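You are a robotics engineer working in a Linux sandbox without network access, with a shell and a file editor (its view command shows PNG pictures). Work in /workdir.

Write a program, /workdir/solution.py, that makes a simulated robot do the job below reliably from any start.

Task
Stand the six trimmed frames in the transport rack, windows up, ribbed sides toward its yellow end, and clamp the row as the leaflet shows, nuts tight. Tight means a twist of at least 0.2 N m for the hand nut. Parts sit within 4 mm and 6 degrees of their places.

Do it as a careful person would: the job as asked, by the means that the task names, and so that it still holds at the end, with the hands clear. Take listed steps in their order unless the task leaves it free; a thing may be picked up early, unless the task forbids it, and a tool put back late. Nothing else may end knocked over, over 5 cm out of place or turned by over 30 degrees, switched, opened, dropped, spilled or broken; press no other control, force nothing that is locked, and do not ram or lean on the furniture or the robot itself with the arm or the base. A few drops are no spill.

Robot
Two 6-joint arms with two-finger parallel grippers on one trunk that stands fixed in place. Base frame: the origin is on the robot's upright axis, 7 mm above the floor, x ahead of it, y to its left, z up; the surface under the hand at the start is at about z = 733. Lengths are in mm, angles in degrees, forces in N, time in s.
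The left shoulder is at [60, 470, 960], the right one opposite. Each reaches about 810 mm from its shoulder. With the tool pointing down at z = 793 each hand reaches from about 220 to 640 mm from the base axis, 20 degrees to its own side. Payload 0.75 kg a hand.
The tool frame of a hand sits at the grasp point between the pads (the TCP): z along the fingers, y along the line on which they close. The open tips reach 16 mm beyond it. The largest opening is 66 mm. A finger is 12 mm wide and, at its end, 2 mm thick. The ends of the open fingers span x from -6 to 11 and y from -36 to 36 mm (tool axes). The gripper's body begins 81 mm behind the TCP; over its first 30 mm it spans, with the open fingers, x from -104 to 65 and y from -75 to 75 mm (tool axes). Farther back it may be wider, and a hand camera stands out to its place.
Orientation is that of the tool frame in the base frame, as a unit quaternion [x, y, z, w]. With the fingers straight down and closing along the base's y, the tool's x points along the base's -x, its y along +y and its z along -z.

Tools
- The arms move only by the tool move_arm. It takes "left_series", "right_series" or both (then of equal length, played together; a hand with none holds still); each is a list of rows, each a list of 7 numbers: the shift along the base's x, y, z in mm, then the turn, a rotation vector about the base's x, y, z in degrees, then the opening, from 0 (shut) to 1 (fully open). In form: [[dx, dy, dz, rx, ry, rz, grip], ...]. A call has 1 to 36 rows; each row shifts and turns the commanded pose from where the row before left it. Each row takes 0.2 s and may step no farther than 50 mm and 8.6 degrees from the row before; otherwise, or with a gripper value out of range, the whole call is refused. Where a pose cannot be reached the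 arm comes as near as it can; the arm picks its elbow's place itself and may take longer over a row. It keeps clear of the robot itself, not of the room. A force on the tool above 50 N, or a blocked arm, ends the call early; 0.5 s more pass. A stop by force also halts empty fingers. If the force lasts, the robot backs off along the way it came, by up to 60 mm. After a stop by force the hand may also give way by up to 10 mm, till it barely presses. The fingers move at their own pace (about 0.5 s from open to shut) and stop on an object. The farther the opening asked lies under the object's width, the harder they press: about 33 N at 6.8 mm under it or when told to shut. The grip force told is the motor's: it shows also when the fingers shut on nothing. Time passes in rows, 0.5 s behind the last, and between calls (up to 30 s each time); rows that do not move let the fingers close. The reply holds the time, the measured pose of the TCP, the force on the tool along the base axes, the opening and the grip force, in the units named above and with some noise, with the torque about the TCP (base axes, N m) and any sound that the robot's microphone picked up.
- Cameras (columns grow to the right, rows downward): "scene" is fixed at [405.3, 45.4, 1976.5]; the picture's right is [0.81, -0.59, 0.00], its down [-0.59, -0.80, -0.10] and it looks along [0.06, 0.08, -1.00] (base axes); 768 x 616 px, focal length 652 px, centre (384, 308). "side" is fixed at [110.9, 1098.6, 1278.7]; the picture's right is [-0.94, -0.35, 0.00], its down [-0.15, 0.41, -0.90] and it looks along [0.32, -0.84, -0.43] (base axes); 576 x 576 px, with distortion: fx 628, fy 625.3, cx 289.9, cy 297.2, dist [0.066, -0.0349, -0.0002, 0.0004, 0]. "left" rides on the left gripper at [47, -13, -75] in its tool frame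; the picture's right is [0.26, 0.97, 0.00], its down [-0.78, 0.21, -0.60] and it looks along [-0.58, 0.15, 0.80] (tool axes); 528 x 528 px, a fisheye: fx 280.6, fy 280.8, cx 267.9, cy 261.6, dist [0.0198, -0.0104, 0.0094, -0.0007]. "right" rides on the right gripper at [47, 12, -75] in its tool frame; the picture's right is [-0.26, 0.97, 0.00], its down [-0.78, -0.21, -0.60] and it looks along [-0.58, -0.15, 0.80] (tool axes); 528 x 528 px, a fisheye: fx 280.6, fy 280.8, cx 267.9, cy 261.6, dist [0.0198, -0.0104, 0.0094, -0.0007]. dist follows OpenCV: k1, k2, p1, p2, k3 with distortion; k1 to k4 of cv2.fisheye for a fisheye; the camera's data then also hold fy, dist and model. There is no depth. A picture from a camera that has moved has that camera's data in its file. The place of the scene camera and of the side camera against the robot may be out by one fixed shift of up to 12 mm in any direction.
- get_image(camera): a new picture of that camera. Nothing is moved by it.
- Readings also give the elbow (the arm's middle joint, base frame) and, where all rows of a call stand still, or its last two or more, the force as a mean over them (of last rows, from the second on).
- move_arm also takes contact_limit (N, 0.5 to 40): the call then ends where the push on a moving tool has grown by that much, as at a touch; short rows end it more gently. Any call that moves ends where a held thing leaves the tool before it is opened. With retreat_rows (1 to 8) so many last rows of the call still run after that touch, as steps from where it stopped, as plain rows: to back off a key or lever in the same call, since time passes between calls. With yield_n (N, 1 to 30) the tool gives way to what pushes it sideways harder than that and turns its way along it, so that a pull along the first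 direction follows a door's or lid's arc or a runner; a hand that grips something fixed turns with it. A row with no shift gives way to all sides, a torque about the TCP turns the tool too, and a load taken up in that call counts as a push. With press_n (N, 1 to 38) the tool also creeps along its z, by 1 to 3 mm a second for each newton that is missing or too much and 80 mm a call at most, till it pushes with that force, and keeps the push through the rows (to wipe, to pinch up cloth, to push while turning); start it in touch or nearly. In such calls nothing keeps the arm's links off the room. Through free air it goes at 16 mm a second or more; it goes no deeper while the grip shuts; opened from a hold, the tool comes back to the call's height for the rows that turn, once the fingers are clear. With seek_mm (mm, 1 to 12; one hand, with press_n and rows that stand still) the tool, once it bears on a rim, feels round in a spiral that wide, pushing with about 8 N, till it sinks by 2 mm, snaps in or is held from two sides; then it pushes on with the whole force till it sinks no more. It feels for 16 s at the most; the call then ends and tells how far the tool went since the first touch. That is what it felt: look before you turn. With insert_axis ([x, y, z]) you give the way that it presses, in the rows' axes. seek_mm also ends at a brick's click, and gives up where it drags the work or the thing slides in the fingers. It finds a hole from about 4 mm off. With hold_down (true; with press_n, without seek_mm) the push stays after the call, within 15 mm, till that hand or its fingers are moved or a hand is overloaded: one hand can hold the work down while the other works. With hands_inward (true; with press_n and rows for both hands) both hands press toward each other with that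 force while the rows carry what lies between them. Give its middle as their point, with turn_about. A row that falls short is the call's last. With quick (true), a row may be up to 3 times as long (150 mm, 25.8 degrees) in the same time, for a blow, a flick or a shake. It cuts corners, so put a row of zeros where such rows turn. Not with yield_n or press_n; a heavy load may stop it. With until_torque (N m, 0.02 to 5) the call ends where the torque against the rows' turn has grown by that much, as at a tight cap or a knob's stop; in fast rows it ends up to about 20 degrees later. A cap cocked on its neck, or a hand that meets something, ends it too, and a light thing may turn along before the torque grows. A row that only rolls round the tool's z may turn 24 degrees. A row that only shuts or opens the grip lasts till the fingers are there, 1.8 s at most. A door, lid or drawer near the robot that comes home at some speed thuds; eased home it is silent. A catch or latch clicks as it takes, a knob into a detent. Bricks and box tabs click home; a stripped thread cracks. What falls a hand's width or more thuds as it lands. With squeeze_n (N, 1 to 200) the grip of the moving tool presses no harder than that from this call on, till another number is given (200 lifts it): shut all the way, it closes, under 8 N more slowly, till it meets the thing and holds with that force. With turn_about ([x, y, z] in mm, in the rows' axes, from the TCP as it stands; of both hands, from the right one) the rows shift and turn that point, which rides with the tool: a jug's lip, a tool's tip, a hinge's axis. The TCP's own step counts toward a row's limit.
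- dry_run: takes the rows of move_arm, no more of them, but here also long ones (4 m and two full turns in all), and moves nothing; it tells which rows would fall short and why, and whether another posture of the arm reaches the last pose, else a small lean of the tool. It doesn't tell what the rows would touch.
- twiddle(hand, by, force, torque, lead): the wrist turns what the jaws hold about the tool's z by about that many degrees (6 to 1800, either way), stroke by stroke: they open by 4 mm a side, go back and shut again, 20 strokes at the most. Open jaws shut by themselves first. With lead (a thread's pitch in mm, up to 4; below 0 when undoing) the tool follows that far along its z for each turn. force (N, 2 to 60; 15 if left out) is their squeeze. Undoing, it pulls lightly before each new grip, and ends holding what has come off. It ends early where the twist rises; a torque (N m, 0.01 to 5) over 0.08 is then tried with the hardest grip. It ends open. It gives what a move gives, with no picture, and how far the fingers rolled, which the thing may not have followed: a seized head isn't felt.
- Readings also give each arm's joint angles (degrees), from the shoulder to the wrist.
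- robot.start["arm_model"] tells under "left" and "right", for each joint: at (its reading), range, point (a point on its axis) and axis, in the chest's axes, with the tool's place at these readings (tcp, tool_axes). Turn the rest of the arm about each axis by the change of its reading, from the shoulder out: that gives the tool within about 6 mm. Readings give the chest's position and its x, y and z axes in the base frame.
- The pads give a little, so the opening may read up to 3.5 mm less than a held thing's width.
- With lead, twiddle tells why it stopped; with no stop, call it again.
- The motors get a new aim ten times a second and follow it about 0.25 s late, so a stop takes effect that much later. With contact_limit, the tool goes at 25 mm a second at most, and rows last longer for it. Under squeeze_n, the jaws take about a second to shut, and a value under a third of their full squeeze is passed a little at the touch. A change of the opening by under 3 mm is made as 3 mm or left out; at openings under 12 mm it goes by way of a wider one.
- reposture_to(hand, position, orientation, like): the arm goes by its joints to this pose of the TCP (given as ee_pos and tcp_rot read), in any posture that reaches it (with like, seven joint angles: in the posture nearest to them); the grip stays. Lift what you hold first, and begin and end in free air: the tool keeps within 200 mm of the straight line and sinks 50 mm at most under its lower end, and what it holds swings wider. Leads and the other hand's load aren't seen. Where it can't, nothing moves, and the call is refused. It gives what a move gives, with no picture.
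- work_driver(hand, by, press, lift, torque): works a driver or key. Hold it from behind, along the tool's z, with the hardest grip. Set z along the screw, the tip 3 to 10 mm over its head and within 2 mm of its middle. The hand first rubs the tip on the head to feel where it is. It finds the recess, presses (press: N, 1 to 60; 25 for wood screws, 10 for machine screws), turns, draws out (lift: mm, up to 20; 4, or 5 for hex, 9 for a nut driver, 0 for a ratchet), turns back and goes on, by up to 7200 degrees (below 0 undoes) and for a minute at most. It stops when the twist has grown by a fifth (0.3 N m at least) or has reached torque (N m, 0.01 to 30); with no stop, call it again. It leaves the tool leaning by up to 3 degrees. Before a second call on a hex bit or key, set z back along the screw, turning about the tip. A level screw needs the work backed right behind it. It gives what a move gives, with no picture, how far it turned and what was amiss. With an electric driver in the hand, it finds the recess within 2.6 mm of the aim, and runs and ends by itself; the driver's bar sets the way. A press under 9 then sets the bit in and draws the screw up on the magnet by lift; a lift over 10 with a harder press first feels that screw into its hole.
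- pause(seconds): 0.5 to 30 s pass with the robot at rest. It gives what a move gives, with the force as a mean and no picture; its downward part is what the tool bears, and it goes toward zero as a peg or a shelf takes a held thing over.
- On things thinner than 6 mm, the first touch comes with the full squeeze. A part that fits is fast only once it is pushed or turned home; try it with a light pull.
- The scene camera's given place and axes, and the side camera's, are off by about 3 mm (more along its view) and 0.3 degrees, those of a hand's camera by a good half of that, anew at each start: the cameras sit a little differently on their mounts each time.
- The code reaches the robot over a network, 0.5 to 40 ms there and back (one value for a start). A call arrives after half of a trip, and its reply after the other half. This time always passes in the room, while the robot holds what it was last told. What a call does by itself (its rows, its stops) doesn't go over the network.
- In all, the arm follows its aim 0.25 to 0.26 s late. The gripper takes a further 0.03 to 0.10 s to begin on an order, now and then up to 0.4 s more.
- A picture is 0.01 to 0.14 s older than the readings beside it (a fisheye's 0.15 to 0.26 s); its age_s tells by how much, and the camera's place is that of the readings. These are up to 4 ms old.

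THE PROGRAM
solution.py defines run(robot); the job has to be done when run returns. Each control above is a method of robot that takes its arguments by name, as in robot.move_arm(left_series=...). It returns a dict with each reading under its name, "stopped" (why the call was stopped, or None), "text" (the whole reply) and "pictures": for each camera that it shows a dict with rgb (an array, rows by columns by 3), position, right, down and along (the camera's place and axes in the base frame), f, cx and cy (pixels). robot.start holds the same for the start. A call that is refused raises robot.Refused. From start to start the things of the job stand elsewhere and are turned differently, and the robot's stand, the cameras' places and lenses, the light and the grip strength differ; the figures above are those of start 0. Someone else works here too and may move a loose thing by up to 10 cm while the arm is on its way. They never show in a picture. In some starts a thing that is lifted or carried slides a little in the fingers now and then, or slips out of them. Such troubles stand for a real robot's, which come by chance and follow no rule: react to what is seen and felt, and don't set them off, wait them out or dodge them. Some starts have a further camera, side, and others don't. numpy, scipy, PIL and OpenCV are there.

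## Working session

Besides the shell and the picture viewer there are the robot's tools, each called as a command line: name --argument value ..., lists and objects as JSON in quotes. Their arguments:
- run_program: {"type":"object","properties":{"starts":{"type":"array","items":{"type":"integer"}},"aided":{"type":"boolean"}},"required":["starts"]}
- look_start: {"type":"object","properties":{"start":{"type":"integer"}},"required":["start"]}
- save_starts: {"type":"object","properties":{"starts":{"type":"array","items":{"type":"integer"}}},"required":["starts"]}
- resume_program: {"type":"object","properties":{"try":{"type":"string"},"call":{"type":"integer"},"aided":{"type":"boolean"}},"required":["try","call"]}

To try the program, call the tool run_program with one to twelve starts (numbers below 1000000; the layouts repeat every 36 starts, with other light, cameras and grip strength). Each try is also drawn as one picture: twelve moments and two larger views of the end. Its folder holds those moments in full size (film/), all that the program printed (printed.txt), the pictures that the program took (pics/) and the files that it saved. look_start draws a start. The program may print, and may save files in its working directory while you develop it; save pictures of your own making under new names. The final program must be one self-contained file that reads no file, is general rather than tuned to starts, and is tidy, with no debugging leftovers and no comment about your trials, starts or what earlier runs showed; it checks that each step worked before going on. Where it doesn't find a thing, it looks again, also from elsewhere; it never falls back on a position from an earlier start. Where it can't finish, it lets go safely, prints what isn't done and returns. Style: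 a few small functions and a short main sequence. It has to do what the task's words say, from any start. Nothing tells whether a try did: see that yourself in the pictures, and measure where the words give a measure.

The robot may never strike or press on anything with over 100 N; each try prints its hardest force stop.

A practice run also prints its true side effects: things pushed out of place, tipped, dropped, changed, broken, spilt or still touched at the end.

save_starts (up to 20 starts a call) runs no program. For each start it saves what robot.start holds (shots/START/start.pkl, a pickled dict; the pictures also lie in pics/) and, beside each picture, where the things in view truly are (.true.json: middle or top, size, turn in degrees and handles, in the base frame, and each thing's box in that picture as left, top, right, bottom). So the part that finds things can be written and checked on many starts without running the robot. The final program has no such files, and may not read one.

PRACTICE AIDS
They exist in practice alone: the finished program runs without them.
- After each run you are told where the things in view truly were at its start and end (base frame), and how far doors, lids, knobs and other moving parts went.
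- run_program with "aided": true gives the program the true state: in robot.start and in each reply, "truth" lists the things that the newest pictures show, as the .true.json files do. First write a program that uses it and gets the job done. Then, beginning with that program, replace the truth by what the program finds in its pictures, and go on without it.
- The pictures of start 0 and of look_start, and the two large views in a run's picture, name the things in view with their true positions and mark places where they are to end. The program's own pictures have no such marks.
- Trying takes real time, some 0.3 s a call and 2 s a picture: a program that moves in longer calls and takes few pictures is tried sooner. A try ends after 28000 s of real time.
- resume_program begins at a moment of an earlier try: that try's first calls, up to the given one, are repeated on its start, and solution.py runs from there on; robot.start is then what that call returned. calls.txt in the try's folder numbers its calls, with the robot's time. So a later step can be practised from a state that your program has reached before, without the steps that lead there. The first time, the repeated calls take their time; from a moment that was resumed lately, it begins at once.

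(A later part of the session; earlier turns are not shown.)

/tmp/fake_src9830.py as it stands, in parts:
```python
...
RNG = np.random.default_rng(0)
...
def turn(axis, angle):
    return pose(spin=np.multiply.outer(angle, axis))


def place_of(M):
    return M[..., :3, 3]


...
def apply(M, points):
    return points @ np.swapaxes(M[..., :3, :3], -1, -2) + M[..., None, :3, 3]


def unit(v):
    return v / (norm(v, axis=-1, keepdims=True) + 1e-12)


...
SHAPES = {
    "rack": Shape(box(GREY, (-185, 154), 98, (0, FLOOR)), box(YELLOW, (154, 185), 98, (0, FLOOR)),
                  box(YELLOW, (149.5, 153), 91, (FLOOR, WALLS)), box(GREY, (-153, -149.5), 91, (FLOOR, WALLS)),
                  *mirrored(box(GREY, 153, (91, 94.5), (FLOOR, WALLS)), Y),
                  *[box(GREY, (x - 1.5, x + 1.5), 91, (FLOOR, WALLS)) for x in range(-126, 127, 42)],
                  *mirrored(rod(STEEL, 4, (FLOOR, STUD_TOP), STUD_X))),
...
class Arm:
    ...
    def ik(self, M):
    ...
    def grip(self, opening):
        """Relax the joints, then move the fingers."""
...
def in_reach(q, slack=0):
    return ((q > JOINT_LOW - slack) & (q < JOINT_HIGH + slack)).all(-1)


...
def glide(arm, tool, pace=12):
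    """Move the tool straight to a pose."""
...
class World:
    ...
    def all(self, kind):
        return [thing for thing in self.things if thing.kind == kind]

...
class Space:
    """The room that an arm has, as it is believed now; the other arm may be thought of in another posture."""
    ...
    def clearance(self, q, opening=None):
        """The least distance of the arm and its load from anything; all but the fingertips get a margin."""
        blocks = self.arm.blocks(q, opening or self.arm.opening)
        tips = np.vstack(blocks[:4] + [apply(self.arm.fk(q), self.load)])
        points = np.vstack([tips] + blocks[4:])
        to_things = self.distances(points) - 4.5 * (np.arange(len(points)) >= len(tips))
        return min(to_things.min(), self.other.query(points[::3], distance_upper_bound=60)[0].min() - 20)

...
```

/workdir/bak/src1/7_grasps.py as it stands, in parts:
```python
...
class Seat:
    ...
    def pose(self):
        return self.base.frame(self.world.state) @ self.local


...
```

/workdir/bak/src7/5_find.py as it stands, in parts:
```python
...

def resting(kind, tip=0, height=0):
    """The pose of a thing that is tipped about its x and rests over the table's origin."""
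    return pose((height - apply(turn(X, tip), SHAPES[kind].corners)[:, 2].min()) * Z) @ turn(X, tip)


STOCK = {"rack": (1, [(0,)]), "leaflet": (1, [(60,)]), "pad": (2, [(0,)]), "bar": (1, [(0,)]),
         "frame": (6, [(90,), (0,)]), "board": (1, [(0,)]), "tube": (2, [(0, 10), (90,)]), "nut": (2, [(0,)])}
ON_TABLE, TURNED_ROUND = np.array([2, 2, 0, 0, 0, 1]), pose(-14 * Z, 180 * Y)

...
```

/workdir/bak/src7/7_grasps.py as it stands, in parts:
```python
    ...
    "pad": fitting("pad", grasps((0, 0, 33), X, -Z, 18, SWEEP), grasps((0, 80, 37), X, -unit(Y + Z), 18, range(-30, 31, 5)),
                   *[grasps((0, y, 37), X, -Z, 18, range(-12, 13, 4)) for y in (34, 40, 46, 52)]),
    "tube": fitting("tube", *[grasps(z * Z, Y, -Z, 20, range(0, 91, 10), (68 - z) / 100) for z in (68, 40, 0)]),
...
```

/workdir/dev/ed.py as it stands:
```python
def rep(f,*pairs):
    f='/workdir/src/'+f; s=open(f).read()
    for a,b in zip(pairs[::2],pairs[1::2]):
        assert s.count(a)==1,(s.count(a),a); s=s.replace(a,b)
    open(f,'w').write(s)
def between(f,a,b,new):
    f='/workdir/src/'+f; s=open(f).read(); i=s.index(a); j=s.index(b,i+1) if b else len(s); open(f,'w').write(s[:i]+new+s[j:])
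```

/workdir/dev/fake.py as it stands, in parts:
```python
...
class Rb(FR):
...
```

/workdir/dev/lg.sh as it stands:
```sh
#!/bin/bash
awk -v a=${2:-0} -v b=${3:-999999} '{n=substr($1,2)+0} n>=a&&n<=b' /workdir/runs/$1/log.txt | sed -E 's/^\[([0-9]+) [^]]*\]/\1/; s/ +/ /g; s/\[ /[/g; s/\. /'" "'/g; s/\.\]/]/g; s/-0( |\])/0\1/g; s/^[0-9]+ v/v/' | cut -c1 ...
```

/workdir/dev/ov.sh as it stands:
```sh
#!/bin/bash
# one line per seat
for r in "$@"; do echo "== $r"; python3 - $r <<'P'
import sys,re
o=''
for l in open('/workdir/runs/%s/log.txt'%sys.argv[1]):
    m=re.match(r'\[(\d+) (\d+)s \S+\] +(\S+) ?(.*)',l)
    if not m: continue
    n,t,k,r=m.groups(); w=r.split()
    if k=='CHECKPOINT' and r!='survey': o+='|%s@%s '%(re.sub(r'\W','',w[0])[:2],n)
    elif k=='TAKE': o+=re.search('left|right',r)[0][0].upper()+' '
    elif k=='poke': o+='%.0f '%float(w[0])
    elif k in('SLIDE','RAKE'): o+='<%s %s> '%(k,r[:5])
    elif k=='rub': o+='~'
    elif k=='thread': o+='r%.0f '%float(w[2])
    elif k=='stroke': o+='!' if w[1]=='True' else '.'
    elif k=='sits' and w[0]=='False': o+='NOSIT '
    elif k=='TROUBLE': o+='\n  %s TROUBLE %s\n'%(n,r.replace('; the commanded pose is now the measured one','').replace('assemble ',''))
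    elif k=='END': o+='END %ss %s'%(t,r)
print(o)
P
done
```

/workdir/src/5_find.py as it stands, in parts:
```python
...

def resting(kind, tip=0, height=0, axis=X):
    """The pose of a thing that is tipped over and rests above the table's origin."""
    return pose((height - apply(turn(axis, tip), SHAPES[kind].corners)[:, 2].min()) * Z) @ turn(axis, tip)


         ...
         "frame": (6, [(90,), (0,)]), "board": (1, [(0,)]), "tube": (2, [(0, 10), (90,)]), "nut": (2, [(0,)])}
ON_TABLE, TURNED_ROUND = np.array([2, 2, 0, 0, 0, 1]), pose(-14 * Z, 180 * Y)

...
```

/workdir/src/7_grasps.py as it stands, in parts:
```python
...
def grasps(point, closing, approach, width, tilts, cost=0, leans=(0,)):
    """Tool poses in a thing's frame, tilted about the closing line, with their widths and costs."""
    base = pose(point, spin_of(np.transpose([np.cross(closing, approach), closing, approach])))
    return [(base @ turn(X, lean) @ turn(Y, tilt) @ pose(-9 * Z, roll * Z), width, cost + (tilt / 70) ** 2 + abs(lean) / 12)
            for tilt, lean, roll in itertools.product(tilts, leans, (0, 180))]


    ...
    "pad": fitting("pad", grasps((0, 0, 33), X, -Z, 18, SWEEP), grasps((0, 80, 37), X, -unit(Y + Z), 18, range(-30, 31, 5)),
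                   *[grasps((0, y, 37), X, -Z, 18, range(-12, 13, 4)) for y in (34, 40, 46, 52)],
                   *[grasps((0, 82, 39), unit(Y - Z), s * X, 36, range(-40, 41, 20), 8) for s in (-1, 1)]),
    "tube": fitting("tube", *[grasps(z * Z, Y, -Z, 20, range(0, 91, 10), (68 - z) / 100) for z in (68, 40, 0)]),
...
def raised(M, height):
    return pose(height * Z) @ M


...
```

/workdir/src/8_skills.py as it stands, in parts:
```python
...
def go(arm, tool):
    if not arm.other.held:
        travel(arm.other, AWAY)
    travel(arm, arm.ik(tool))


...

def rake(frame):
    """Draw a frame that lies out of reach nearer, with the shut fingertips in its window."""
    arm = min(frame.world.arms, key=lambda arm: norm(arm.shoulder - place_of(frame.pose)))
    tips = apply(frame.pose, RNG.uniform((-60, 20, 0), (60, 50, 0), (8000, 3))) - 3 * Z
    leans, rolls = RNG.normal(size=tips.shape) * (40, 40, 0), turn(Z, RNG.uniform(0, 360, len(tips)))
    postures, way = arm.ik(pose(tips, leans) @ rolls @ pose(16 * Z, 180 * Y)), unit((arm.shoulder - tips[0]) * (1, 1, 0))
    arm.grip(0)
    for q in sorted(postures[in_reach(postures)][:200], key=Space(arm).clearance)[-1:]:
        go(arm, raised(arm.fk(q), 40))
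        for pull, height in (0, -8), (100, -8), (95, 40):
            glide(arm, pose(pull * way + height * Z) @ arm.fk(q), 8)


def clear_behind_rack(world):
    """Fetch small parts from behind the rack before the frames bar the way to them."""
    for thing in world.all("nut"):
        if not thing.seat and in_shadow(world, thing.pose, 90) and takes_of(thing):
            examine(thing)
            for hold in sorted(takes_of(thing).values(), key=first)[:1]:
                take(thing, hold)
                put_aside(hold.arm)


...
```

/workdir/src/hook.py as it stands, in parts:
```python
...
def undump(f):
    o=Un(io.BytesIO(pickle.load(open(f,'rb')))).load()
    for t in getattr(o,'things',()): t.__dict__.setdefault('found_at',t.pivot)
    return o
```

resume_program --try "028_start14" --call 502 --aided true

```text
start 14: the program ran to its end; ended at 1779 s after 456 calls; force stops 0; side effects: none; picture: runs/030_start14/film.png
truly, at the start (base frame, mm): transport rack middle [532.0, 12.0, 832.0], turned -89.0 degrees; trimmed frame middle [567.0, 242.0, 812.0], turned 7.0 degrees; trimmed frame middle [580.0, 325.0, 812.0], turned -179.0 degrees; trimmed frame middle [583.0, 402.0, 812.0], turned 5.0 degrees; trimmed frame middle [529.0, 504.0, 812.0], turned -180.0 degrees; trimmed frame middle [421.0, -330.0, 755.0], turned -82.0 degrees; trimmed frame middle [748.0, -293.0, 755.0], turned 80.0 degrees; foam pad middle [386.0, 150.0, 782.0], turned 12.0 degrees; spacer tube middle [361.0, 477.0, 826.0], turned -107.0 degrees; foam pad middle [369.0, -95.0, 782.0], turned -1.0 degrees; spacer tube middle [344.0, 419.0, 826.0], turned -107.0 degrees; hold-down bar middle [306.0, 46.0, 745.0], turned -89.0 degrees; hand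 nut middle [301.0, 275.0, 745.0], turned 61.0 degrees; hand nut middle [371.0, 305.0, 745.0], turned -156.0 degrees; peg board middle [353.0, 448.0, 757.0], turned -107.0 degrees
truly, at the end (base frame, mm): transport rack middle [532.0, 12.0, 832.0], turned -89.0 degrees; trimmed frame middle [524.0, 116.0, 825.0], turned 2.0 degrees; trimmed frame middle [525.0, 74.0, 825.0], turned 1.0 degrees; trimmed frame middle [526.0, 32.0, 825.0], turned 2.0 degrees; trimmed frame middle [527.0, -10.0, 825.0], turned 1.0 degrees; trimmed frame middle [528.0, -52.0, 825.0], turned 1.0 degrees; trimmed frame middle [529.0, -94.0, 825.0], turned 1.0 degrees; foam pad middle [469.0, 394.0, 747.0], turned 64.0 degrees; spacer tube middle [418.0, 569.0, 747.0], turned -148.0 degrees; foam pad middle [369.0, -95.0, 782.0], turned -1.0 degrees; spacer tube middle [343.0, 419.0, 826.0], turned -106.0 degrees; hold-down bar middle [306.0, 46.0, 745.0], turned -89.0 degrees; hand nut middle [301.0, 275.0, 745.0], turned 61.0 degrees; hand nut middle [371.0, 305.0, 745.0], turned -156.0 degrees; peg board middle [351.0, 448.0, 757.0], turned -106.0 degrees
Trouble: the right arm does not reach that far
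Trouble: the right arm does not reach that far
Trouble: the right arm does not reach that far
Trouble: no frame can be taken to its place as it lies
Trouble: laid
Trouble: the fingers missed a pad
```

```bash
cd /workdir; dev/ov.sh 030_start14; W=200 dev/lg.sh 030_start14 | grep -E "FOUND|LAY|TAKE|taken|EXCH"
```

```text
== 030_start14
|fr@504 <RAKE > 
  517 TROUBLE the right arm does not reach that far @ put_in fetch choose rake glide
|fr@574 <RAKE > 
  586 TROUBLE the right arm does not reach that far @ put_in fetch choose rake glide
|fr@643 <RAKE > 
  654 TROUBLE the right arm does not reach that far @ put_in fetch choose rake glide
|fr@710 <RAKE > 
  725 TROUBLE no frame can be taken to its place as it lies @ fill fill put_in fetch choose
|fr@780 R 1 L L 
  883 TROUBLE laid @ fill
|pa@936 L 
  955 TROUBLE the fingers missed a pad @ fill put_in fetch take seize
END 1779s cpu 228
574 FOUND ra6/0 fr0/0 fr0/0 fr0/0 fr1/0 fr1/0 ba2/0 pa1/0 pa2/0 bo3/0 nu2/0 nu3/0 le28/0 tu3/0 tu3/0 fr1/0
643 FOUND ra6/0 fr0/0 fr0/0 fr1/0 fr1/0 fr1/0 ba2/0 pa1/0 pa2/0 bo2/0 nu2/0 nu3/0 le29/0 tu3/0 tu3/0 fr2/0
710 FOUND ra6/0 fr0/0 fr0/0 fr1/1 fr1/0 fr1/0 ba2/0 pa1/0 pa2/0 bo2/0 nu2/0 nu2/0 le29/0 tu3/0 tu3/0 fr3/0
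725 TROUBLE no frame can be taken to its place as it lies @ fill fill put_in fetch choose
780 FOUND ra7/0 fr1/1 fr0/0 fr0/1 fr1/0 fr1/0 ba2/0 pa1/0 pa2/0 bo2/0 nu2/0 nu3/0 le29/0 tu3/0 tu3/0 fr3/0
787 TAKE frame [725 -263 754] right at[-82 30 0] z[0.3 -0.1 -0.9] y[-0.2 -1 0 ] c2.9 [15 60 51 -10 51 -150]
799 taken open 13.3 off [-0.8 -0.6 0.9] [0.7 -1.3 0.2]
841 TAKE pad [391 150 781] left at[0 -52 37] z[0 -0.1 -1 ] y[1 0.2 0 ] c0.3 [38 22 108 7 44 -45]
854 taken open 9.7 off [-1.6 0.1 -1.1] [0.2 0 -0.1]
857 LAY [[-0.1, 1.0, 0.2, 493.8], [-0.3, -0.2, 0.9, 386.4], [0.9, -0.0, 0.3, 829.9], [0.0, 0.0, 0.0, 1.0]]
866 TAKE tube [367 478 824] left at[0 0 68] z[0 -0.2 -1 ] y[-1 0.1 0 ] c0.3 [-8 1 122 11 61 68]
878 taken open 18.4 off [1.3 -0.2 1.7] [-0.4 -0.1 0.2]
881 LAY [[-0.4, -0.7, -0.6, 439.9], [0.1, -0.7, 0.7, 528.7], [-0.9, 0.2, 0.3, 842.6], [0.0, 0.0, 0.0, 1.0]]
936 FOUND ra6/0 fr0/0 fr0/0 fr0/1 fr1/0 fr1/0 fr1/0 ba2/0 pa2/0 bo3/0 nu2/0 nu3/0 le27/0 tu4/0 pa3/0 tu2/0
943 TAKE pad [492 402 746] left at[0 82 39] z[0 0 -1] y[-0.6 0.8 0 ] c5.4 [5 49 73 -1 58 41]
```

```bash
cd /workdir/src; PYTHONPATH=../dev python3 - <<'E'
from ed import *
between('8_skills.py','def rake(','def clear_behind_rack(','''def rake(frame):
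    """Draw a frame that lies out of reach nearer, with the shut fingertips in its window."""
    arm = min(frame.world.arms, key=lambda arm: norm(arm.shoulder - place_of(frame.pose)))
    tips = apply(frame.pose, RNG.uniform((-60, 20, 0), (60, 50, 0), (8000, 3))) - 3 * Z
    hands = pose(spin=RNG.normal(size=tips.shape) * (40, 40, 0)) @ turn(Z, RNG.uniform(0, 360, len(tips)))
    hands, way = hands @ pose(16 * Z, 180 * Y), unit((arm.shoulder - tips) * (1, 1, 0))
    pulls = np.stack([pose(tips) @ hands, pose(tips + 100 * way, 20 * np.cross(way, Z)) @ hands], 1)
    arm.grip(0)
    pulls, space = pulls[in_reach(arm.ik(pulls)).all(1)][:200], Space(arm)
    for start, end in sorted(pulls, key=lambda pull: -space.clearance(arm.ik(pull[0])))[:1]:
        go(arm, raised(start, 40))
        for tool in raised(start, -8), raised(end, -8), raised(end, 40):
            glide(arm, tool, 8)


''')
rep('7_grasps.py','''for y in (34, 40, 46, 52)],
                   *[grasps((0, 82, 39), unit(Y - Z), s * X, 36, range(-40, 41, 20), 8) for s in (-1, 1)]),''','''for y in (34, 40, 46, 52)]),''')
between('5_find.py','def resting(','ON_TABLE,','''def resting(kind, tip=0, height=0):
    """The pose of a thing that is tipped about its x and rests over the table's origin."""
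    return pose((height - apply(turn(X, tip), SHAPES[kind].corners)[:, 2].min()) * Z) @ turn(X, tip)


STOCK = {"rack": (1, [(0,)]), "leaflet": (1, [(60,)]), "pad": (2, [(0,)]), "bar": (1, [(0,)]),
         "frame": (6, [(90,), (0,)]), "board": (1, [(0,)]), "tube": (2, [(0, 10), (90,)]), "nut": (2, [(0,)])}
''')
E
cd ..; ./mk.sh hook.py exp3.py; cat > dev/t.py <<'E'
import sys; sys.argv=['','[]']
exec(open('/workdir/dev/fake.py').read())
for k in range(4):
    w=undump('/workdir/runs/028_start14/ck502.pkl'); w.robot=Rb(14); out=[]
    frame=[t for t in w.all('frame') if not t.seat][0]; w.arms[1].width=.1
    rake(frame); print(w.arms[1].q,w.arms[1].tool[:3,2:].T)
E
python3 dev/t.py; rm -f runs/02[56]_*/im*.png runs/02[56]_*/*.rec
```

```text
[ 20.11  48.89  66.33 -11.82  40.46 127.81] [[   0.44    0.02   -0.9 ]
 [ 651.34 -281.76  805.11]]
[ 19.14  49.11  65.4  -13.27  43.36 -45.9 ] [[   0.41   -0.02   -0.91]
 [ 651.81 -297.92  805.28]]
[  18.1    49.52   65.    -11.08   41.2  -108.98] [[   0.44    0.01   -0.9 ]
 [ 659.96 -300.47  805.13]]
[ 19.97  49.3   64.85 -16.29  45.84 148.1 ] [[   0.4    -0.07   -0.91]
 [ 647.71 -299.16  805.34]]
```

run_program --starts '[80,87,98,88,96,75,76,82,85,92]' --aided true

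```text
start 80: the program ran to its end; ended at 2980 s after 1516 calls; force stops 0; side effects: none; picture: runs/031_start80/film.png
truly, at the start (base frame, mm): transport rack middle [585.0, -24.0, 826.0], turned -90.0 degrees; trimmed frame middle [620.0, 214.0, 806.0], turned -8.0 degrees; trimmed frame middle [630.0, 298.0, 806.0], turned 179.0 degrees; trimmed frame middle [620.0, 377.0, 806.0], turned -1.0 degrees; trimmed frame middle [645.0, 464.0, 806.0], turned -179.0 degrees; trimmed frame middle [454.0, -392.0, 749.0], turned 82.0 degrees; trimmed frame middle [666.0, -350.0, 749.0], turned 83.0 degrees; foam pad middle [460.0, 102.0, 776.0], turned 0.0 degrees; spacer tube middle [445.0, 381.0, 820.0], turned -89.0 degrees; foam pad middle [460.0, -108.0, 776.0], turned 0.0 degrees; spacer tube middle [446.0, 321.0, 820.0], turned -89.0 degrees; hold-down bar middle [397.0, -49.0, 739.0], turned -96.0 degrees; hand nut middle [417.0, 253.0, 739.0], turned -46.0 degrees; hand nut middle [433.0, 491.0, 739.0], turned -40.0 degrees; red knob middle [499.0, 851.0, 741.0], turned -90.0 degrees; white cog middle [609.0, 856.0, 741.0], turned -90.0 degrees
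truly, at the end (base frame, mm): transport rack middle [564.0, -26.0, 826.0], turned -92.0 degrees; trimmed frame middle [559.0, 79.0, 819.0], turned -2.0 degrees; trimmed frame middle [559.0, 37.0, 819.0], turned -2.0 degrees; trimmed frame middle [558.0, -5.0, 819.0], turned -2.0 degrees; trimmed frame middle [557.0, -46.0, 819.0], turned -1.0 degrees; trimmed frame middle [555.0, -130.0, 819.0], turned -2.0 degrees; trimmed frame middle [556.0, -88.0, 819.0], turned -2.0 degrees; foam pad middle [568.0, 113.0, 789.0], turned 89.0 degrees; spacer tube middle [559.0, -194.0, 823.0], turned -173.0 degrees; foam pad middle [560.0, -165.0, 789.0], turned -92.0 degrees; spacer tube middle [569.0, 142.0, 823.0], turned -113.0 degrees; hold-down bar middle [564.0, -26.0, 903.0], turned -92.0 degrees; hand nut middle [569.0, 142.0, 919.0], turned -129.0 degrees; hand nut middle [559.0, -194.0, 919.0], turned -120.0 degrees
The row is clamped.

start 87: the program ran to its end; ended at 2945 s after 1629 calls; force stops 0; side effects: none; picture: runs/031_start87/film.png
truly, at the start (base frame, mm): transport rack middle [585.0, -22.0, 826.0], turned -80.0 degrees; trimmed frame middle [499.0, 189.0, 806.0], turned 13.0 degrees; trimmed frame middle [473.0, 261.0, 806.0], turned -168.0 degrees; trimmed frame middle [452.0, 320.0, 806.0], turned 17.0 degrees; trimmed frame middle [489.0, 420.0, 806.0], turned -159.0 degrees; trimmed frame middle [485.0, -453.0, 749.0], turned -66.0 degrees; trimmed frame middle [729.0, -347.0, 749.0], turned 53.0 degrees; foam pad middle [416.0, 39.0, 776.0], turned 14.0 degrees; spacer tube middle [303.0, 287.0, 819.0], turned -78.0 degrees; foam pad middle [442.0, -235.0, 776.0], turned 9.0 degrees; spacer tube middle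 [315.0, 228.0, 819.0], turned -78.0 degrees; hold-down bar middle [334.0, -63.0, 739.0], turned -83.0 degrees; hand nut middle [332.0, 163.0, 739.0], turned -172.0 degrees; hand nut middle [297.0, 378.0, 739.0], turned 93.0 degrees; peg board middle [309.0, 258.0, 751.0], turned -78.0 degrees
truly, at the end (base frame, mm): transport rack middle [542.0, -25.0, 826.0], turned -82.0 degrees; trimmed frame middle [520.0, 77.0, 819.0], turned 8.0 degrees; trimmed frame middle [526.0, 36.0, 819.0], turned 8.0 degrees; trimmed frame middle [532.0, -6.0, 819.0], turned 8.0 degrees; trimmed frame middle [539.0, -47.0, 819.0], turned 8.0 degrees; trimmed frame middle [551.0, -130.0, 819.0], turned 8.0 degrees; trimmed frame middle [545.0, -88.0, 819.0], turned 8.0 degrees; foam pad middle [523.0, 112.0, 789.0], turned 98.0 degrees; spacer tube middle [566.0, -191.0, 822.0], turned 153.0 degrees; foam pad middle [563.0, -163.0, 789.0], turned -82.0 degrees; spacer tube middle [518.0, 141.0, 822.0], turned -97.0 degrees; hold-down bar middle [542.0, -26.0, 903.0], turned -82.0 degrees; hand nut middle [518.0, 141.0, 919.0], turned 161.0 degrees; hand nut middle [566.0, -191.0, 919.0], turned 60.0 degrees; red knob middle [272.0, 766.0, 741.0], turned -78.0 degrees; white cog middle [379.0, 794.0, 741.0], turned -78.0 degrees
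Trouble: a nut is not where it should be
The row is clamped.

start 98: the program ran to its end; ended at 3056 s after 1621 calls; force stops 0; side effects: none; picture: runs/031_start98/film.png
truly, at the start (base frame, mm): transport rack middle [616.0, 55.0, 837.0], turned -98.0 degrees; trimmed frame middle [606.0, 310.0, 817.0], turned 5.0 degrees; trimmed frame middle [631.0, 383.0, 817.0], turned 180.0 degrees; trimmed frame middle [613.0, 450.0, 817.0], turned -2.0 degrees; trimmed frame middle [698.0, 530.0, 817.0], turned -171.0 degrees; trimmed frame middle [394.0, -241.0, 760.0], turned -95.0 degrees; trimmed frame middle [629.0, -289.0, 760.0], turned 83.0 degrees; foam pad middle [483.0, 179.0, 787.0], turned -3.0 degrees; spacer tube middle [450.0, 489.0, 831.0], turned -87.0 degrees; foam pad middle [433.0, -32.0, 787.0], turned -2.0 degrees; spacer tube middle [454.0, 429.0, 831.0], turned -87.0 degrees; hold-down bar middle [362.0, 106.0, 750.0], turned -92.0 degrees; hand nut middle [402.0, 347.0, 750.0], turned -161.0 degrees; hand nut middle [506.0, 590.0, 750.0], turned 169.0 degrees; peg board middle [452.0, 459.0, 762.0], turned -87.0 degrees
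truly, at the end (base frame, mm): transport rack middle [596.0, 58.0, 837.0], turned -100.0 degrees; trimmed frame middle [609.0, 162.0, 830.0], turned -10.0 degrees; trimmed frame middle [601.0, 121.0, 830.0], turned -10.0 degrees; trimmed frame middle [594.0, 79.0, 830.0], turned -10.0 degrees; trimmed frame middle [587.0, 39.0, 830.0], turned -10.0 degrees; trimmed frame middle [572.0, -44.0, 830.0], turned -10.0 degrees; trimmed frame middle [580.0, -2.0, 830.0], turned -10.0 degrees; foam pad middle [622.0, 196.0, 800.0], turned 80.0 degrees; spacer tube middle [567.0, -107.0, 834.0], turned 176.0 degrees; foam pad middle [573.0, -78.0, 800.0], turned -100.0 degrees; spacer tube middle [626.0, 224.0, 834.0], turned -132.0 degrees; hold-down bar middle [596.0, 58.0, 914.0], turned -100.0 degrees; hand nut middle [626.0, 224.0, 930.0], turned 169.0 degrees; hand nut middle [567.0, -107.0, 930.0], turned -146.0 degrees; spacer block middle [480.0, -766.0, 768.0], turned -95.0 degrees
Trouble: a frame is not where it should be
The row is clamped.

start 88: the program ran to its end; ended at 3480 s after 1753 calls; force stops 0; side effects: none; picture: runs/031_start88/film.png
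truly, at the start (base frame, mm): transport rack middle [574.0, -140.0, 843.0], turned -106.0 degrees; trimmed frame middle [647.0, 111.0, 823.0], turned -14.0 degrees; trimmed frame middle [644.0, 170.0, 823.0], turned 169.0 degrees; trimmed frame middle [700.0, 224.0, 823.0], turned -17.0 degrees; trimmed frame middle [644.0, 347.0, 823.0], turned 167.0 degrees; trimmed frame middle [362.0, -447.0, 766.0], turned -105.0 degrees; trimmed frame middle [568.0, -528.0, 766.0], turned 152.0 degrees; foam pad middle [440.0, 2.0, 793.0], turned -12.0 degrees; spacer tube middle [461.0, 307.0, 836.0], turned -85.0 degrees; foam pad middle [401.0, -206.0, 793.0], turned -10.0 degrees; spacer tube middle [466.0, 247.0, 836.0], turned -85.0 degrees; hold-down bar middle [375.0, -108.0, 756.0], turned -102.0 degrees; hand nut middle [421.0, 149.0, 756.0], turned -78.0 degrees; hand nut middle [500.0, 163.0, 756.0], turned 106.0 degrees; peg board middle [463.0, 277.0, 768.0], turned -85.0 degrees
truly, at the end (base frame, mm): transport rack middle [559.0, -141.0, 843.0], turned -108.0 degrees; trimmed frame middle [586.0, -40.0, 836.0], turned -18.0 degrees; trimmed frame middle [573.0, -80.0, 836.0], turned -18.0 degrees; trimmed frame middle [560.0, -120.0, 836.0], turned -18.0 degrees; trimmed frame middle [546.0, -159.0, 836.0], turned -18.0 degrees; trimmed frame middle [533.0, -198.0, 836.0], turned -18.0 degrees; trimmed frame middle [519.0, -237.0, 836.0], turned -18.0 degrees; foam pad middle [603.0, -9.0, 806.0], turned 72.0 degrees; spacer tube middle [507.0, -301.0, 839.0], turned 93.0 degrees; foam pad middle [515.0, -272.0, 806.0], turned -108.0 degrees; spacer tube middle [611.0, 19.0, 839.0], turned 159.0 degrees; hold-down bar middle [559.0, -142.0, 919.0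], turned -108.0 degrees; hand nut middle [507.0, -301.0, 935.0], turned -86.0 degrees; hand nut middle [611.0, 19.0, 935.0], turned -11.0 degrees
truly, parts that move: brown sample box inner wall turns from 90 (shut) to 0 (open) degrees: -0 at the start, -0 to -0 on the way, -0 at the end
The row is clamped.

start 96: the program ran to its end; ended at 2858 s after 1566 calls; force stops 0; side effects: none; picture: runs/031_start96/film.png
truly, at the start (base frame, mm): transport rack middle [608.0, -192.0, 827.0], turned -83.0 degrees; trimmed frame middle [567.0, 62.0, 807.0], turned 3.0 degrees; trimmed frame middle [518.0, 136.0, 807.0], turned -162.0 degrees; trimmed frame middle [558.0, 217.0, 807.0], turned 8.0 degrees; trimmed frame middle [501.0, 277.0, 807.0], turned -179.0 degrees; trimmed frame middle [448.0, -549.0, 750.0], turned -75.0 degrees; trimmed frame middle [640.0, -512.0, 750.0], turned 87.0 degrees; foam pad middle [408.0, -83.0, 777.0], turned 2.0 degrees; spacer tube middle [344.0, 191.0, 820.0], turned -113.0 degrees; foam pad middle [451.0, -296.0, 777.0], turned 3.0 degrees; spacer tube middle [321.0, 136.0, 820.0], turned -113.0 degrees; hold-down bar middle [353.0, -185.0, 740.0], turned -89.0 degrees; hand nut middle [531.0, 383.0, 740.0], turned 86.0 degrees; hand nut middle [465.0, 367.0, 740.0], turned 44.0 degrees; peg board middle [333.0, 163.0, 752.0], turned -113.0 degrees
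truly, at the end (base frame, mm): transport rack middle [587.0, -196.0, 827.0], turned -86.0 degrees; trimmed frame middle [572.0, -91.0, 820.0], turned 5.0 degrees; trimmed frame middle [576.0, -133.0, 820.0], turned 4.0 degrees; trimmed frame middle [579.0, -175.0, 820.0], turned 4.0 degrees; trimmed frame middle [582.0, -216.0, 820.0], turned 4.0 degrees; trimmed frame middle [588.0, -301.0, 820.0], turned 5.0 degrees; trimmed frame middle [585.0, -258.0, 820.0], turned 4.0 degrees; foam pad middle [576.0, -57.0, 790.0], turned -86.0 degrees; spacer tube middle [601.0, -363.0, 823.0], turned -155.0 degrees; foam pad middle [599.0, -334.0, 790.0], turned -86.0 degrees; spacer tube middle [575.0, -28.0, 823.0], turned -138.0 degrees; hold-down bar middle [588.0, -195.0, 903.0], turned -86.0 degrees; hand nut middle [600.0, -363.0, 919.0], turned -58.0 degrees; hand nut middle [575.0, -28.0, 919.0], turned -115.0 degrees
truly, parts that move: brown sample box left front ear turns from 90 (shut) to 0 (open) degrees: -0 at the start, -0 to -0 on the way, -0 at the end; brown sample box inner wall turns from 90 (shut) to 0 (open) degrees: -0 at the start, -0 to -0 on the way, -0 at the end
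The row is clamped.

start 75: the program ran to its end; ended at 2811 s after 1483 calls; force stops 0; side effects: none; picture: runs/031_start75/film.png
truly, at the start (base frame, mm): transport rack middle [537.0, -63.0, 826.0], turned 104.0 degrees; trimmed frame middle [501.0, 191.0, 806.0], turned -2.0 degrees; trimmed frame middle [538.0, 262.0, 806.0], turned -179.0 degrees; trimmed frame middle [542.0, 329.0, 806.0], turned -3.0 degrees; trimmed frame middle [469.0, 426.0, 806.0], turned -171.0 degrees; trimmed frame middle [327.0, -406.0, 749.0], turned -83.0 degrees; trimmed frame middle [657.0, -433.0, 749.0], turned 152.0 degrees; foam pad middle [356.0, 55.0, 776.0], turned 5.0 degrees; spacer tube middle [303.0, 354.0, 819.0], turned -82.0 degrees; foam pad middle [353.0, -178.0, 776.0], turned -1.0 degrees; spacer tube middle [311.0, 295.0, 819.0], turned -82.0 degrees; hold-down bar middle [293.0, -36.0, 739.0], turned -93.0 degrees; hand nut middle [296.0, 190.0, 739.0], turned 105.0 degrees; hand nut middle [659.0, 184.0, 739.0], turned -116.0 degrees; peg board middle [307.0, 325.0, 751.0], turned -82.0 degrees
truly, at the end (base frame, mm): transport rack middle [529.0, -64.0, 826.0], turned 103.0 degrees; trimmed frame middle [542.0, -81.0, 819.0], turned -167.0 degrees; trimmed frame middle [532.0, -41.0, 819.0], turned -167.0 degrees; trimmed frame middle [522.0, 0.0, 819.0], turned -167.0 degrees; trimmed frame middle [512.0, 41.0, 819.0], turned -167.0 degrees; trimmed frame middle [551.0, -122.0, 819.0], turned -167.0 degrees; trimmed frame middle [560.0, -163.0, 819.0], turned -167.0 degrees; foam pad middle [497.0, 71.0, 789.0], turned 103.0 degrees; spacer tube middle [492.0, 99.0, 822.0], turned -87.0 degrees; foam pad middle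 [561.0, -198.0, 789.0], turned -77.0 degrees; spacer tube middle [567.0, -227.0, 822.0], turned -129.0 degrees; hold-down bar middle [529.0, -63.0, 902.0], turned -77.0 degrees; hand nut middle [567.0, -227.0, 918.0], turned 11.0 degrees; hand nut middle [491.0, 100.0, 918.0], turned 129.0 degrees
truly, parts that move: brown sample box inner wall turns from 90 (shut) to 0 (open) degrees: -0 at the start, -0 to -0 on the way, -0 at the end
The row is clamped.

start 76: the program ran to its end; ended at 2927 s after 1545 calls; force stops 0; side effects: none; picture: runs/031_start76/film.png
truly, at the start (base frame, mm): transport rack middle [532.0, -22.0, 831.0], turned -103.0 degrees; trimmed frame middle [584.0, 194.0, 811.0], turned -11.0 degrees; trimmed frame middle [644.0, 260.0, 811.0], turned 165.0 degrees; trimmed frame middle [616.0, 338.0, 811.0], turned -13.0 degrees; trimmed frame middle [639.0, 391.0, 811.0], turned 167.0 degrees; trimmed frame middle [313.0, -322.0, 754.0], turned -96.0 degrees; trimmed frame middle [530.0, -388.0, 754.0], turned -64.0 degrees; foam pad middle [426.0, 110.0, 781.0], turned -14.0 degrees; spacer tube middle [450.0, 360.0, 824.0], turned -107.0 degrees; foam pad middle [373.0, -117.0, 781.0], turned -12.0 degrees; spacer tube middle [432.0, 303.0, 824.0], turned -107.0 degrees; hold-down bar middle [335.0, -16.0, 744.0], turned -101.0 degrees; hand nut middle [376.0, 222.0, 744.0], turned 170.0 degrees; hand nut middle [647.0, 473.0, 744.0], turned -150.0 degrees; red knob middle [606.0, 814.0, 746.0], turned -102.0 degrees
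truly, at the end (base frame, mm): transport rack middle [528.0, -20.0, 831.0], turned -103.0 degrees; trimmed frame middle [546.0, 83.0, 824.0], turned -13.0 degrees; trimmed frame middle [537.0, 42.0, 824.0], turned -13.0 degrees; trimmed frame middle [527.0, 1.0, 824.0], turned -13.0 degrees; trimmed frame middle [518.0, -40.0, 824.0], turned -13.0 degrees; trimmed frame middle [497.0, -121.0, 824.0], turned -13.0 degrees; trimmed frame middle [509.0, -80.0, 824.0], turned -13.0 degrees; foam pad middle [559.0, 115.0, 794.0], turned 77.0 degrees; spacer tube middle [491.0, -184.0, 827.0], turned -91.0 degrees; foam pad middle [498.0, -156.0, 794.0], turned -103.0 degrees; spacer tube middle [566.0, 143.0, 827.0], turned -109.0 degrees; hold-down bar middle [529.0, -20.0, 907.0], turned -103.0 degrees; hand nut middle [566.0, 143.0, 923.0], turned 72.0 degrees; hand nut middle [491.0, -184.0, 923.0], turned -164.0 degrees; spacer block middle [337.0, -864.0, 762.0], turned -102.0 degrees; spacer block middle [430.0, -883.0, 762.0], turned -102.0 degrees
Trouble: a frame is not where it should be
The row is clamped.

start 82: the program ran to its end; ended at 2723 s after 1477 calls; force stops 0; side effects: none; picture: runs/031_start82/film.png
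truly, at the start (base frame, mm): transport rack middle [477.0, -32.0, 837.0], turned -83.0 degrees; trimmed frame middle [463.0, 213.0, 817.0], turned 20.0 degrees; trimmed frame middle [462.0, 293.0, 817.0], turned -176.0 degrees; trimmed frame middle [435.0, 353.0, 817.0], turned 6.0 degrees; trimmed frame middle [496.0, 459.0, 817.0], turned -153.0 degrees; trimmed frame middle [411.0, -385.0, 760.0], turned -94.0 degrees; trimmed frame middle [709.0, -319.0, 760.0], turned 159.0 degrees; foam pad middle [327.0, 52.0, 787.0], turned 6.0 degrees; spacer tube middle [254.0, 409.0, 830.0], turned -71.0 degrees; foam pad middle [357.0, -144.0, 787.0], turned 7.0 degrees; spacer tube middle [273.0, 352.0, 830.0], turned -71.0 degrees; hold-down bar middle [284.0, -4.0, 750.0], turned -84.0 degrees; hand nut middle [251.0, 218.0, 750.0], turned 94.0 degrees; hand nut middle [329.0, 208.0, 750.0], turned -26.0 degrees; peg board middle [264.0, 380.0, 762.0], turned -71.0 degrees
truly, at the end (base frame, mm): transport rack middle [474.0, -32.0, 837.0], turned -83.0 degrees; trimmed frame middle [455.0, 72.0, 830.0], turned 8.0 degrees; trimmed frame middle [460.0, 30.0, 830.0], turned 7.0 degrees; trimmed frame middle [466.0, -13.0, 830.0], turned 7.0 degrees; trimmed frame middle [471.0, -54.0, 830.0], turned 7.0 degrees; trimmed frame middle [476.0, -95.0, 830.0], turned 7.0 degrees; trimmed frame middle [481.0, -136.0, 830.0], turned 7.0 degrees; foam pad middle [456.0, 105.0, 800.0], turned 97.0 degrees; spacer tube middle [494.0, -198.0, 833.0], turned -76.0 degrees; foam pad middle [491.0, -169.0, 800.0], turned -83.0 degrees; spacer tube middle [453.0, 135.0, 833.0], turned -79.0 degrees; hold-down bar middle [474.0, -32.0, 913.0], turned -83.0 degrees; hand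 nut middle [494.0, -198.0, 929.0], turned -115.0 degrees; hand nut middle [453.0, 135.0, 929.0], turned 34.0 degrees; red knob middle [273.0, 812.0, 752.0], turned -83.0 degrees; white cog middle [381.0, 832.0, 752.0], turned -83.0 degrees
The row is clamped.

start 85: the program ran to its end; ended at 3189 s after 1683 calls; force stops 0; side effects: none; picture: runs/031_start85/film.png
truly, at the start (base frame, mm): transport rack middle [570.0, 7.0, 825.0], turned -73.0 degrees; trimmed frame middle [469.0, 261.0, 805.0], turned 9.0 degrees; trimmed frame middle [511.0, 337.0, 805.0], turned -166.0 degrees; trimmed frame middle [469.0, 399.0, 805.0], turned 8.0 degrees; trimmed frame middle [529.0, 495.0, 805.0], turned -166.0 degrees; trimmed frame middle [452.0, -420.0, 748.0], turned -73.0 degrees; trimmed frame middle [645.0, -365.0, 748.0], turned -72.0 degrees; foam pad middle [386.0, 94.0, 775.0], turned 4.0 degrees; spacer tube middle [290.0, 323.0, 818.0], turned -68.0 degrees; foam pad middle [403.0, -105.0, 775.0], turned 4.0 degrees; spacer tube middle [313.0, 268.0, 818.0], turned -68.0 degrees; hold-down bar middle [330.0, -20.0, 738.0], turned -81.0 degrees; hand nut middle [245.0, 420.0, 738.0], turned 81.0 degrees; hand nut middle [447.0, 562.0, 738.0], turned 163.0 degrees; peg board middle [302.0, 296.0, 750.0], turned -68.0 degrees
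truly, at the end (base frame, mm): transport rack middle [579.0, -9.0, 825.0], turned -76.0 degrees; trimmed frame middle [546.0, 90.0, 818.0], turned 14.0 degrees; trimmed frame middle [557.0, 50.0, 818.0], turned 14.0 degrees; trimmed frame middle [568.0, 9.0, 818.0], turned 14.0 degrees; trimmed frame middle [579.0, -31.0, 818.0], turned 14.0 degrees; trimmed frame middle [599.0, -113.0, 818.0], turned 14.0 degrees; trimmed frame middle [589.0, -72.0, 818.0], turned 14.0 degrees; foam pad middle [544.0, 125.0, 788.0], turned 104.0 degrees; spacer tube middle [620.0, -171.0, 821.0], turned 45.0 degrees; foam pad middle [613.0, -143.0, 788.0], turned -76.0 degrees; spacer tube middle [538.0, 154.0, 821.0], turned -60.0 degrees; hold-down bar middle [579.0, -9.0, 901.0], turned -76.0 degrees; hand nut middle [537.0, 154.0, 917.0], turned 137.0 degrees; hand nut middle [621.0, -172.0, 917.0], turned -123.0 degrees
Trouble: the left arm has no room at its goal
The row is clamped.

start 92: the program ran to its end; ended at 2596 s after 1390 calls; force stops 0; side effects: none; picture: runs/031_start92/film.png
truly, at the start (base frame, mm): transport rack middle [490.0, 141.0, 826.0], turned -86.0 degrees; trimmed frame middle [441.0, 387.0, 806.0], turned 6.0 degrees; trimmed frame middle [529.0, 456.0, 806.0], turned 180.0 degrees; trimmed frame middle [449.0, 525.0, 806.0], turned 0.0 degrees; trimmed frame middle [489.0, 626.0, 806.0], turned 177.0 degrees; trimmed frame middle [410.0, -218.0, 749.0], turned -87.0 degrees; trimmed frame middle [642.0, -192.0, 749.0], turned -150.0 degrees; foam pad middle [346.0, 247.0, 776.0], turned 0.0 degrees; spacer tube middle [271.0, 550.0, 820.0], turned -93.0 degrees; foam pad middle [351.0, 45.0, 776.0], turned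 4.0 degrees; spacer tube middle [268.0, 490.0, 820.0], turned -93.0 degrees; hold-down bar middle [288.0, 150.0, 739.0], turned -88.0 degrees; hand nut middle [306.0, 387.0, 739.0], turned -51.0 degrees; hand nut middle [616.0, 332.0, 739.0], turned -126.0 degrees; peg board middle [270.0, 520.0, 751.0], turned -93.0 degrees
truly, at the end (base frame, mm): transport rack middle [491.0, 142.0, 826.0], turned -85.0 degrees; trimmed frame middle [475.0, 246.0, 819.0], turned 5.0 degrees; trimmed frame middle [479.0, 203.0, 819.0], turned 5.0 degrees; trimmed frame middle [482.0, 161.0, 819.0], turned 5.0 degrees; trimmed frame middle [487.0, 120.0, 819.0], turned 5.0 degrees; trimmed frame middle [493.0, 37.0, 819.0], turned 4.0 degrees; trimmed frame middle [490.0, 79.0, 819.0], turned 5.0 degrees; foam pad middle [479.0, 280.0, 789.0], turned 95.0 degrees; spacer tube middle [506.0, -26.0, 823.0], turned 119.0 degrees; foam pad middle [504.0, 4.0, 789.0], turned -85.0 degrees; spacer tube middle [478.0, 310.0, 823.0], turned -131.0 degrees; hold-down bar middle [492.0, 141.0, 903.0], turned -85.0 degrees; hand nut middle [477.0, 309.0, 919.0], turned -139.0 degrees; hand nut middle [505.0, -26.0, 919.0], turned 9.0 degrees; peg board middle [268.0, 519.0, 751.0], turned -94.0 degrees; spacer block middle [516.0, -703.0, 757.0], turned -86.0 degrees
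The row is clamped.
```

```bash
cd /workdir; dev/ov.sh $(ls runs | grep ^031) | sed 's/ (the readings are from after the stop)//' | cut -c1-460
```

```text
== 031_start75
|fr@55 R 2 |fr@112 R 1 |fr@163 L R ~1 |fr@235 L L -1 L |fr@354 L R 1 |fr@441 L -0 |pa@491 R -1 |pa@550 L ~0 |tu@611 L R ~-0 |tu@689 L ~1 <SLIDE [-15.> |ba@779 R -0 |nu@827 R ~-1 r-0 |nu@891 L 0 r-5 |ti@942 ..............!|ti@1193 ...............!!|ti@1455 .!END 2811s cpu 441
== 031_start76
|fr@55 L 
  93 TROUBLE a frame is not where it should be @ put_in fetch take seize confirm
|fr@147 L ~0 |fr@208 L L ~-1 |fr@285 L 1 |fr@342 L L 0 |fr@416 R 16 -0 |fr@492 R ~-1 |pa@547 L L -1 |pa@628 R 2 |tu@692 L 0 |tu@759 L R ~-0 |ba@833 R ~1 |nu@891 L ~1 r-0 |nu@949 L R 0 r-3 |ti@1028 .................!!!|ti@1308 .......!!|ti@1521 .!END 2927s cpu 509
== 031_start80
|fr@55 L ~12 ~12 ~0 |fr@150 L R 0 |fr@223 L L 0 |fr@294 L R 1 |fr@372 R 0 |fr@426 R ~0 |pa@485 L L -1 |pa@557 R -1 |tu@609 L 0 |tu@664 L R ~0 <SLIDE [-30.> |ba@774 R ~0 |nu@835 L ~1 r-0 |nu@889 L R ~0 r-0 |ti@978 ..................!|ti@1246 ..............!|ti@1491 .!END 2980s cpu 426
== 031_start82
|fr@55 L ~10 ~10 ~0 |fr@175 L 16 0 |fr@254 L 16 16 -0 |fr@344 L R 1 |fr@419 R 1 |fr@468 R -0 |pa@519 L -0 |pa@584 R -1 |tu@639 L ~~0 |tu@709 L R ~0 |ba@784 R 1 |nu@835 L ~2 r7 -0 r-5 |nu@918 L R ~1 r-1 |ti@995 .......!!|ti@1212 .......!!|ti@1437 .!END 2723s cpu 445
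== 031_start85
|fr@55 L 0 |fr@108 L L ~-0 |fr@184 L R -0 |fr@262 L R -1 |fr@333 R R ~0 |fr@437 R ~0 |pa@489 R L -0 |pa@560 R -1 |tu@616 L 0 |tu@677 L R ~-0 |ba@760 L 0 |nu@830 L ~0 r-4 |nu@884 L R -2 r-2 |ti@966 .......!!|ti@1186 ....................!|ti@1462 .
  1502 TROUBLE the left arm has no room at its goal @ turn_nut come_to_nut go travel route
|ti@1556 .!|ti@1581 ..!|ti@1625 .!<SLIDE [-9.6> END 3189s cpu 475
== 031_start87
|fr@55 L 0 |fr@115 L R 0 |fr@189 L R 1 |fr@264 L R ~1 |fr@342 R 1 |fr@395 R 1 |pa@450 L L -0 |pa@530 R ~-1 |tu@589 L ~0 |tu@650 L R ~1 <SLIDE [-65.> |ba@757 L 25 ~20 ~1 |nu@851 L ~0 r-6 |nu@913 L 
  943 TROUBLE a nut is not where it should be @ put_in fetch take seize confirm
|nu@997 L R ~1 r-1 |ti@1081 .......!!|ti@1307 ..............!|ti@1556 .!<SLIDE [24.6> END 2945s cpu 466
== 031_start88
|fr@55 L L ~10 -1 |fr@152 L R 0 |fr@222 L R ~0 |fr@297 L R ~0 |fr@369 R -1 |fr@423 R -0 |pa@477 L L -0 |pa@557 R ~13 ~13 ~13 -0 |tu@664 L ~~~~1 |tu@733 L R ~~1 |ba@814 R ~~~1 <SLIDE [-70.> |nu@903 L ~4 r6 ~3 r9 ~1 r-1 |nu@1019 R ~3 r6 ~3 r7 -0 r0 |ti@1116 ............................!|ti@1462 .......!!|ti@1684 ..!<SLIDE [ 46.> END 3480s cpu 477
== 031_start92
L |fr@88 L 0 |fr@140 L 0 |fr@190 L 1 |fr@240 L 1 |fr@287 R L 2 |fr@378 R -0 |pa@429 L -1 |pa@491 R -1 |tu@546 L 0 |tu@598 L ~174 0 |ba@677 L ~~1 |nu@733 L 0 r-3 |nu@786 L ~0 r-2 |ti@851 .......!!|ti@1068 ....................!|ti@1354 .!END 2596s cpu 395
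== 031_start96
|fr@55 R -1 |fr@109 L R ~1 |fr@179 L R 0 |fr@260 L R ~1 |fr@334 R -0 |fr@406 R -1 |pa@449 R -1 |pa@500 R 0 |tu@556 R ~~-0 |tu@624 R ~177 ~0 <SLIDE [-15.> |ba@732 R ~0 <SLIDE [-20.> |nu@819 L R ~-0 r-1 |nu@893 L R ~-1 r-4 |ti@965 ..................................!|ti@1332 .......!!|ti@1545 .!END 2858s cpu 420
== 031_start98
|fr@55 L ~12 ~0 |fr@130 L L ~0 |fr@206 L ~13 -0 |fr@279 L L ~12 -0 |fr@373 
  404 TROUBLE a frame is not where it should be @ put_in fetch choose examine confirm
|fr@459 R ~10 ~0 |fr@526 R 0 |pa@582 L L ~~3 |pa@668 R 2 |tu@721 L -0 |tu@781 L R 1 <SLIDE [-85.> |ba@895 L ~2 |nu@951 L -0 r-5 |nu@1006 L R ~1 r-1 |ti@1086 .......!!|ti@1299 ...............!!|ti@1550 .!<SLIDE [63.9> END 3056s cpu 485
```

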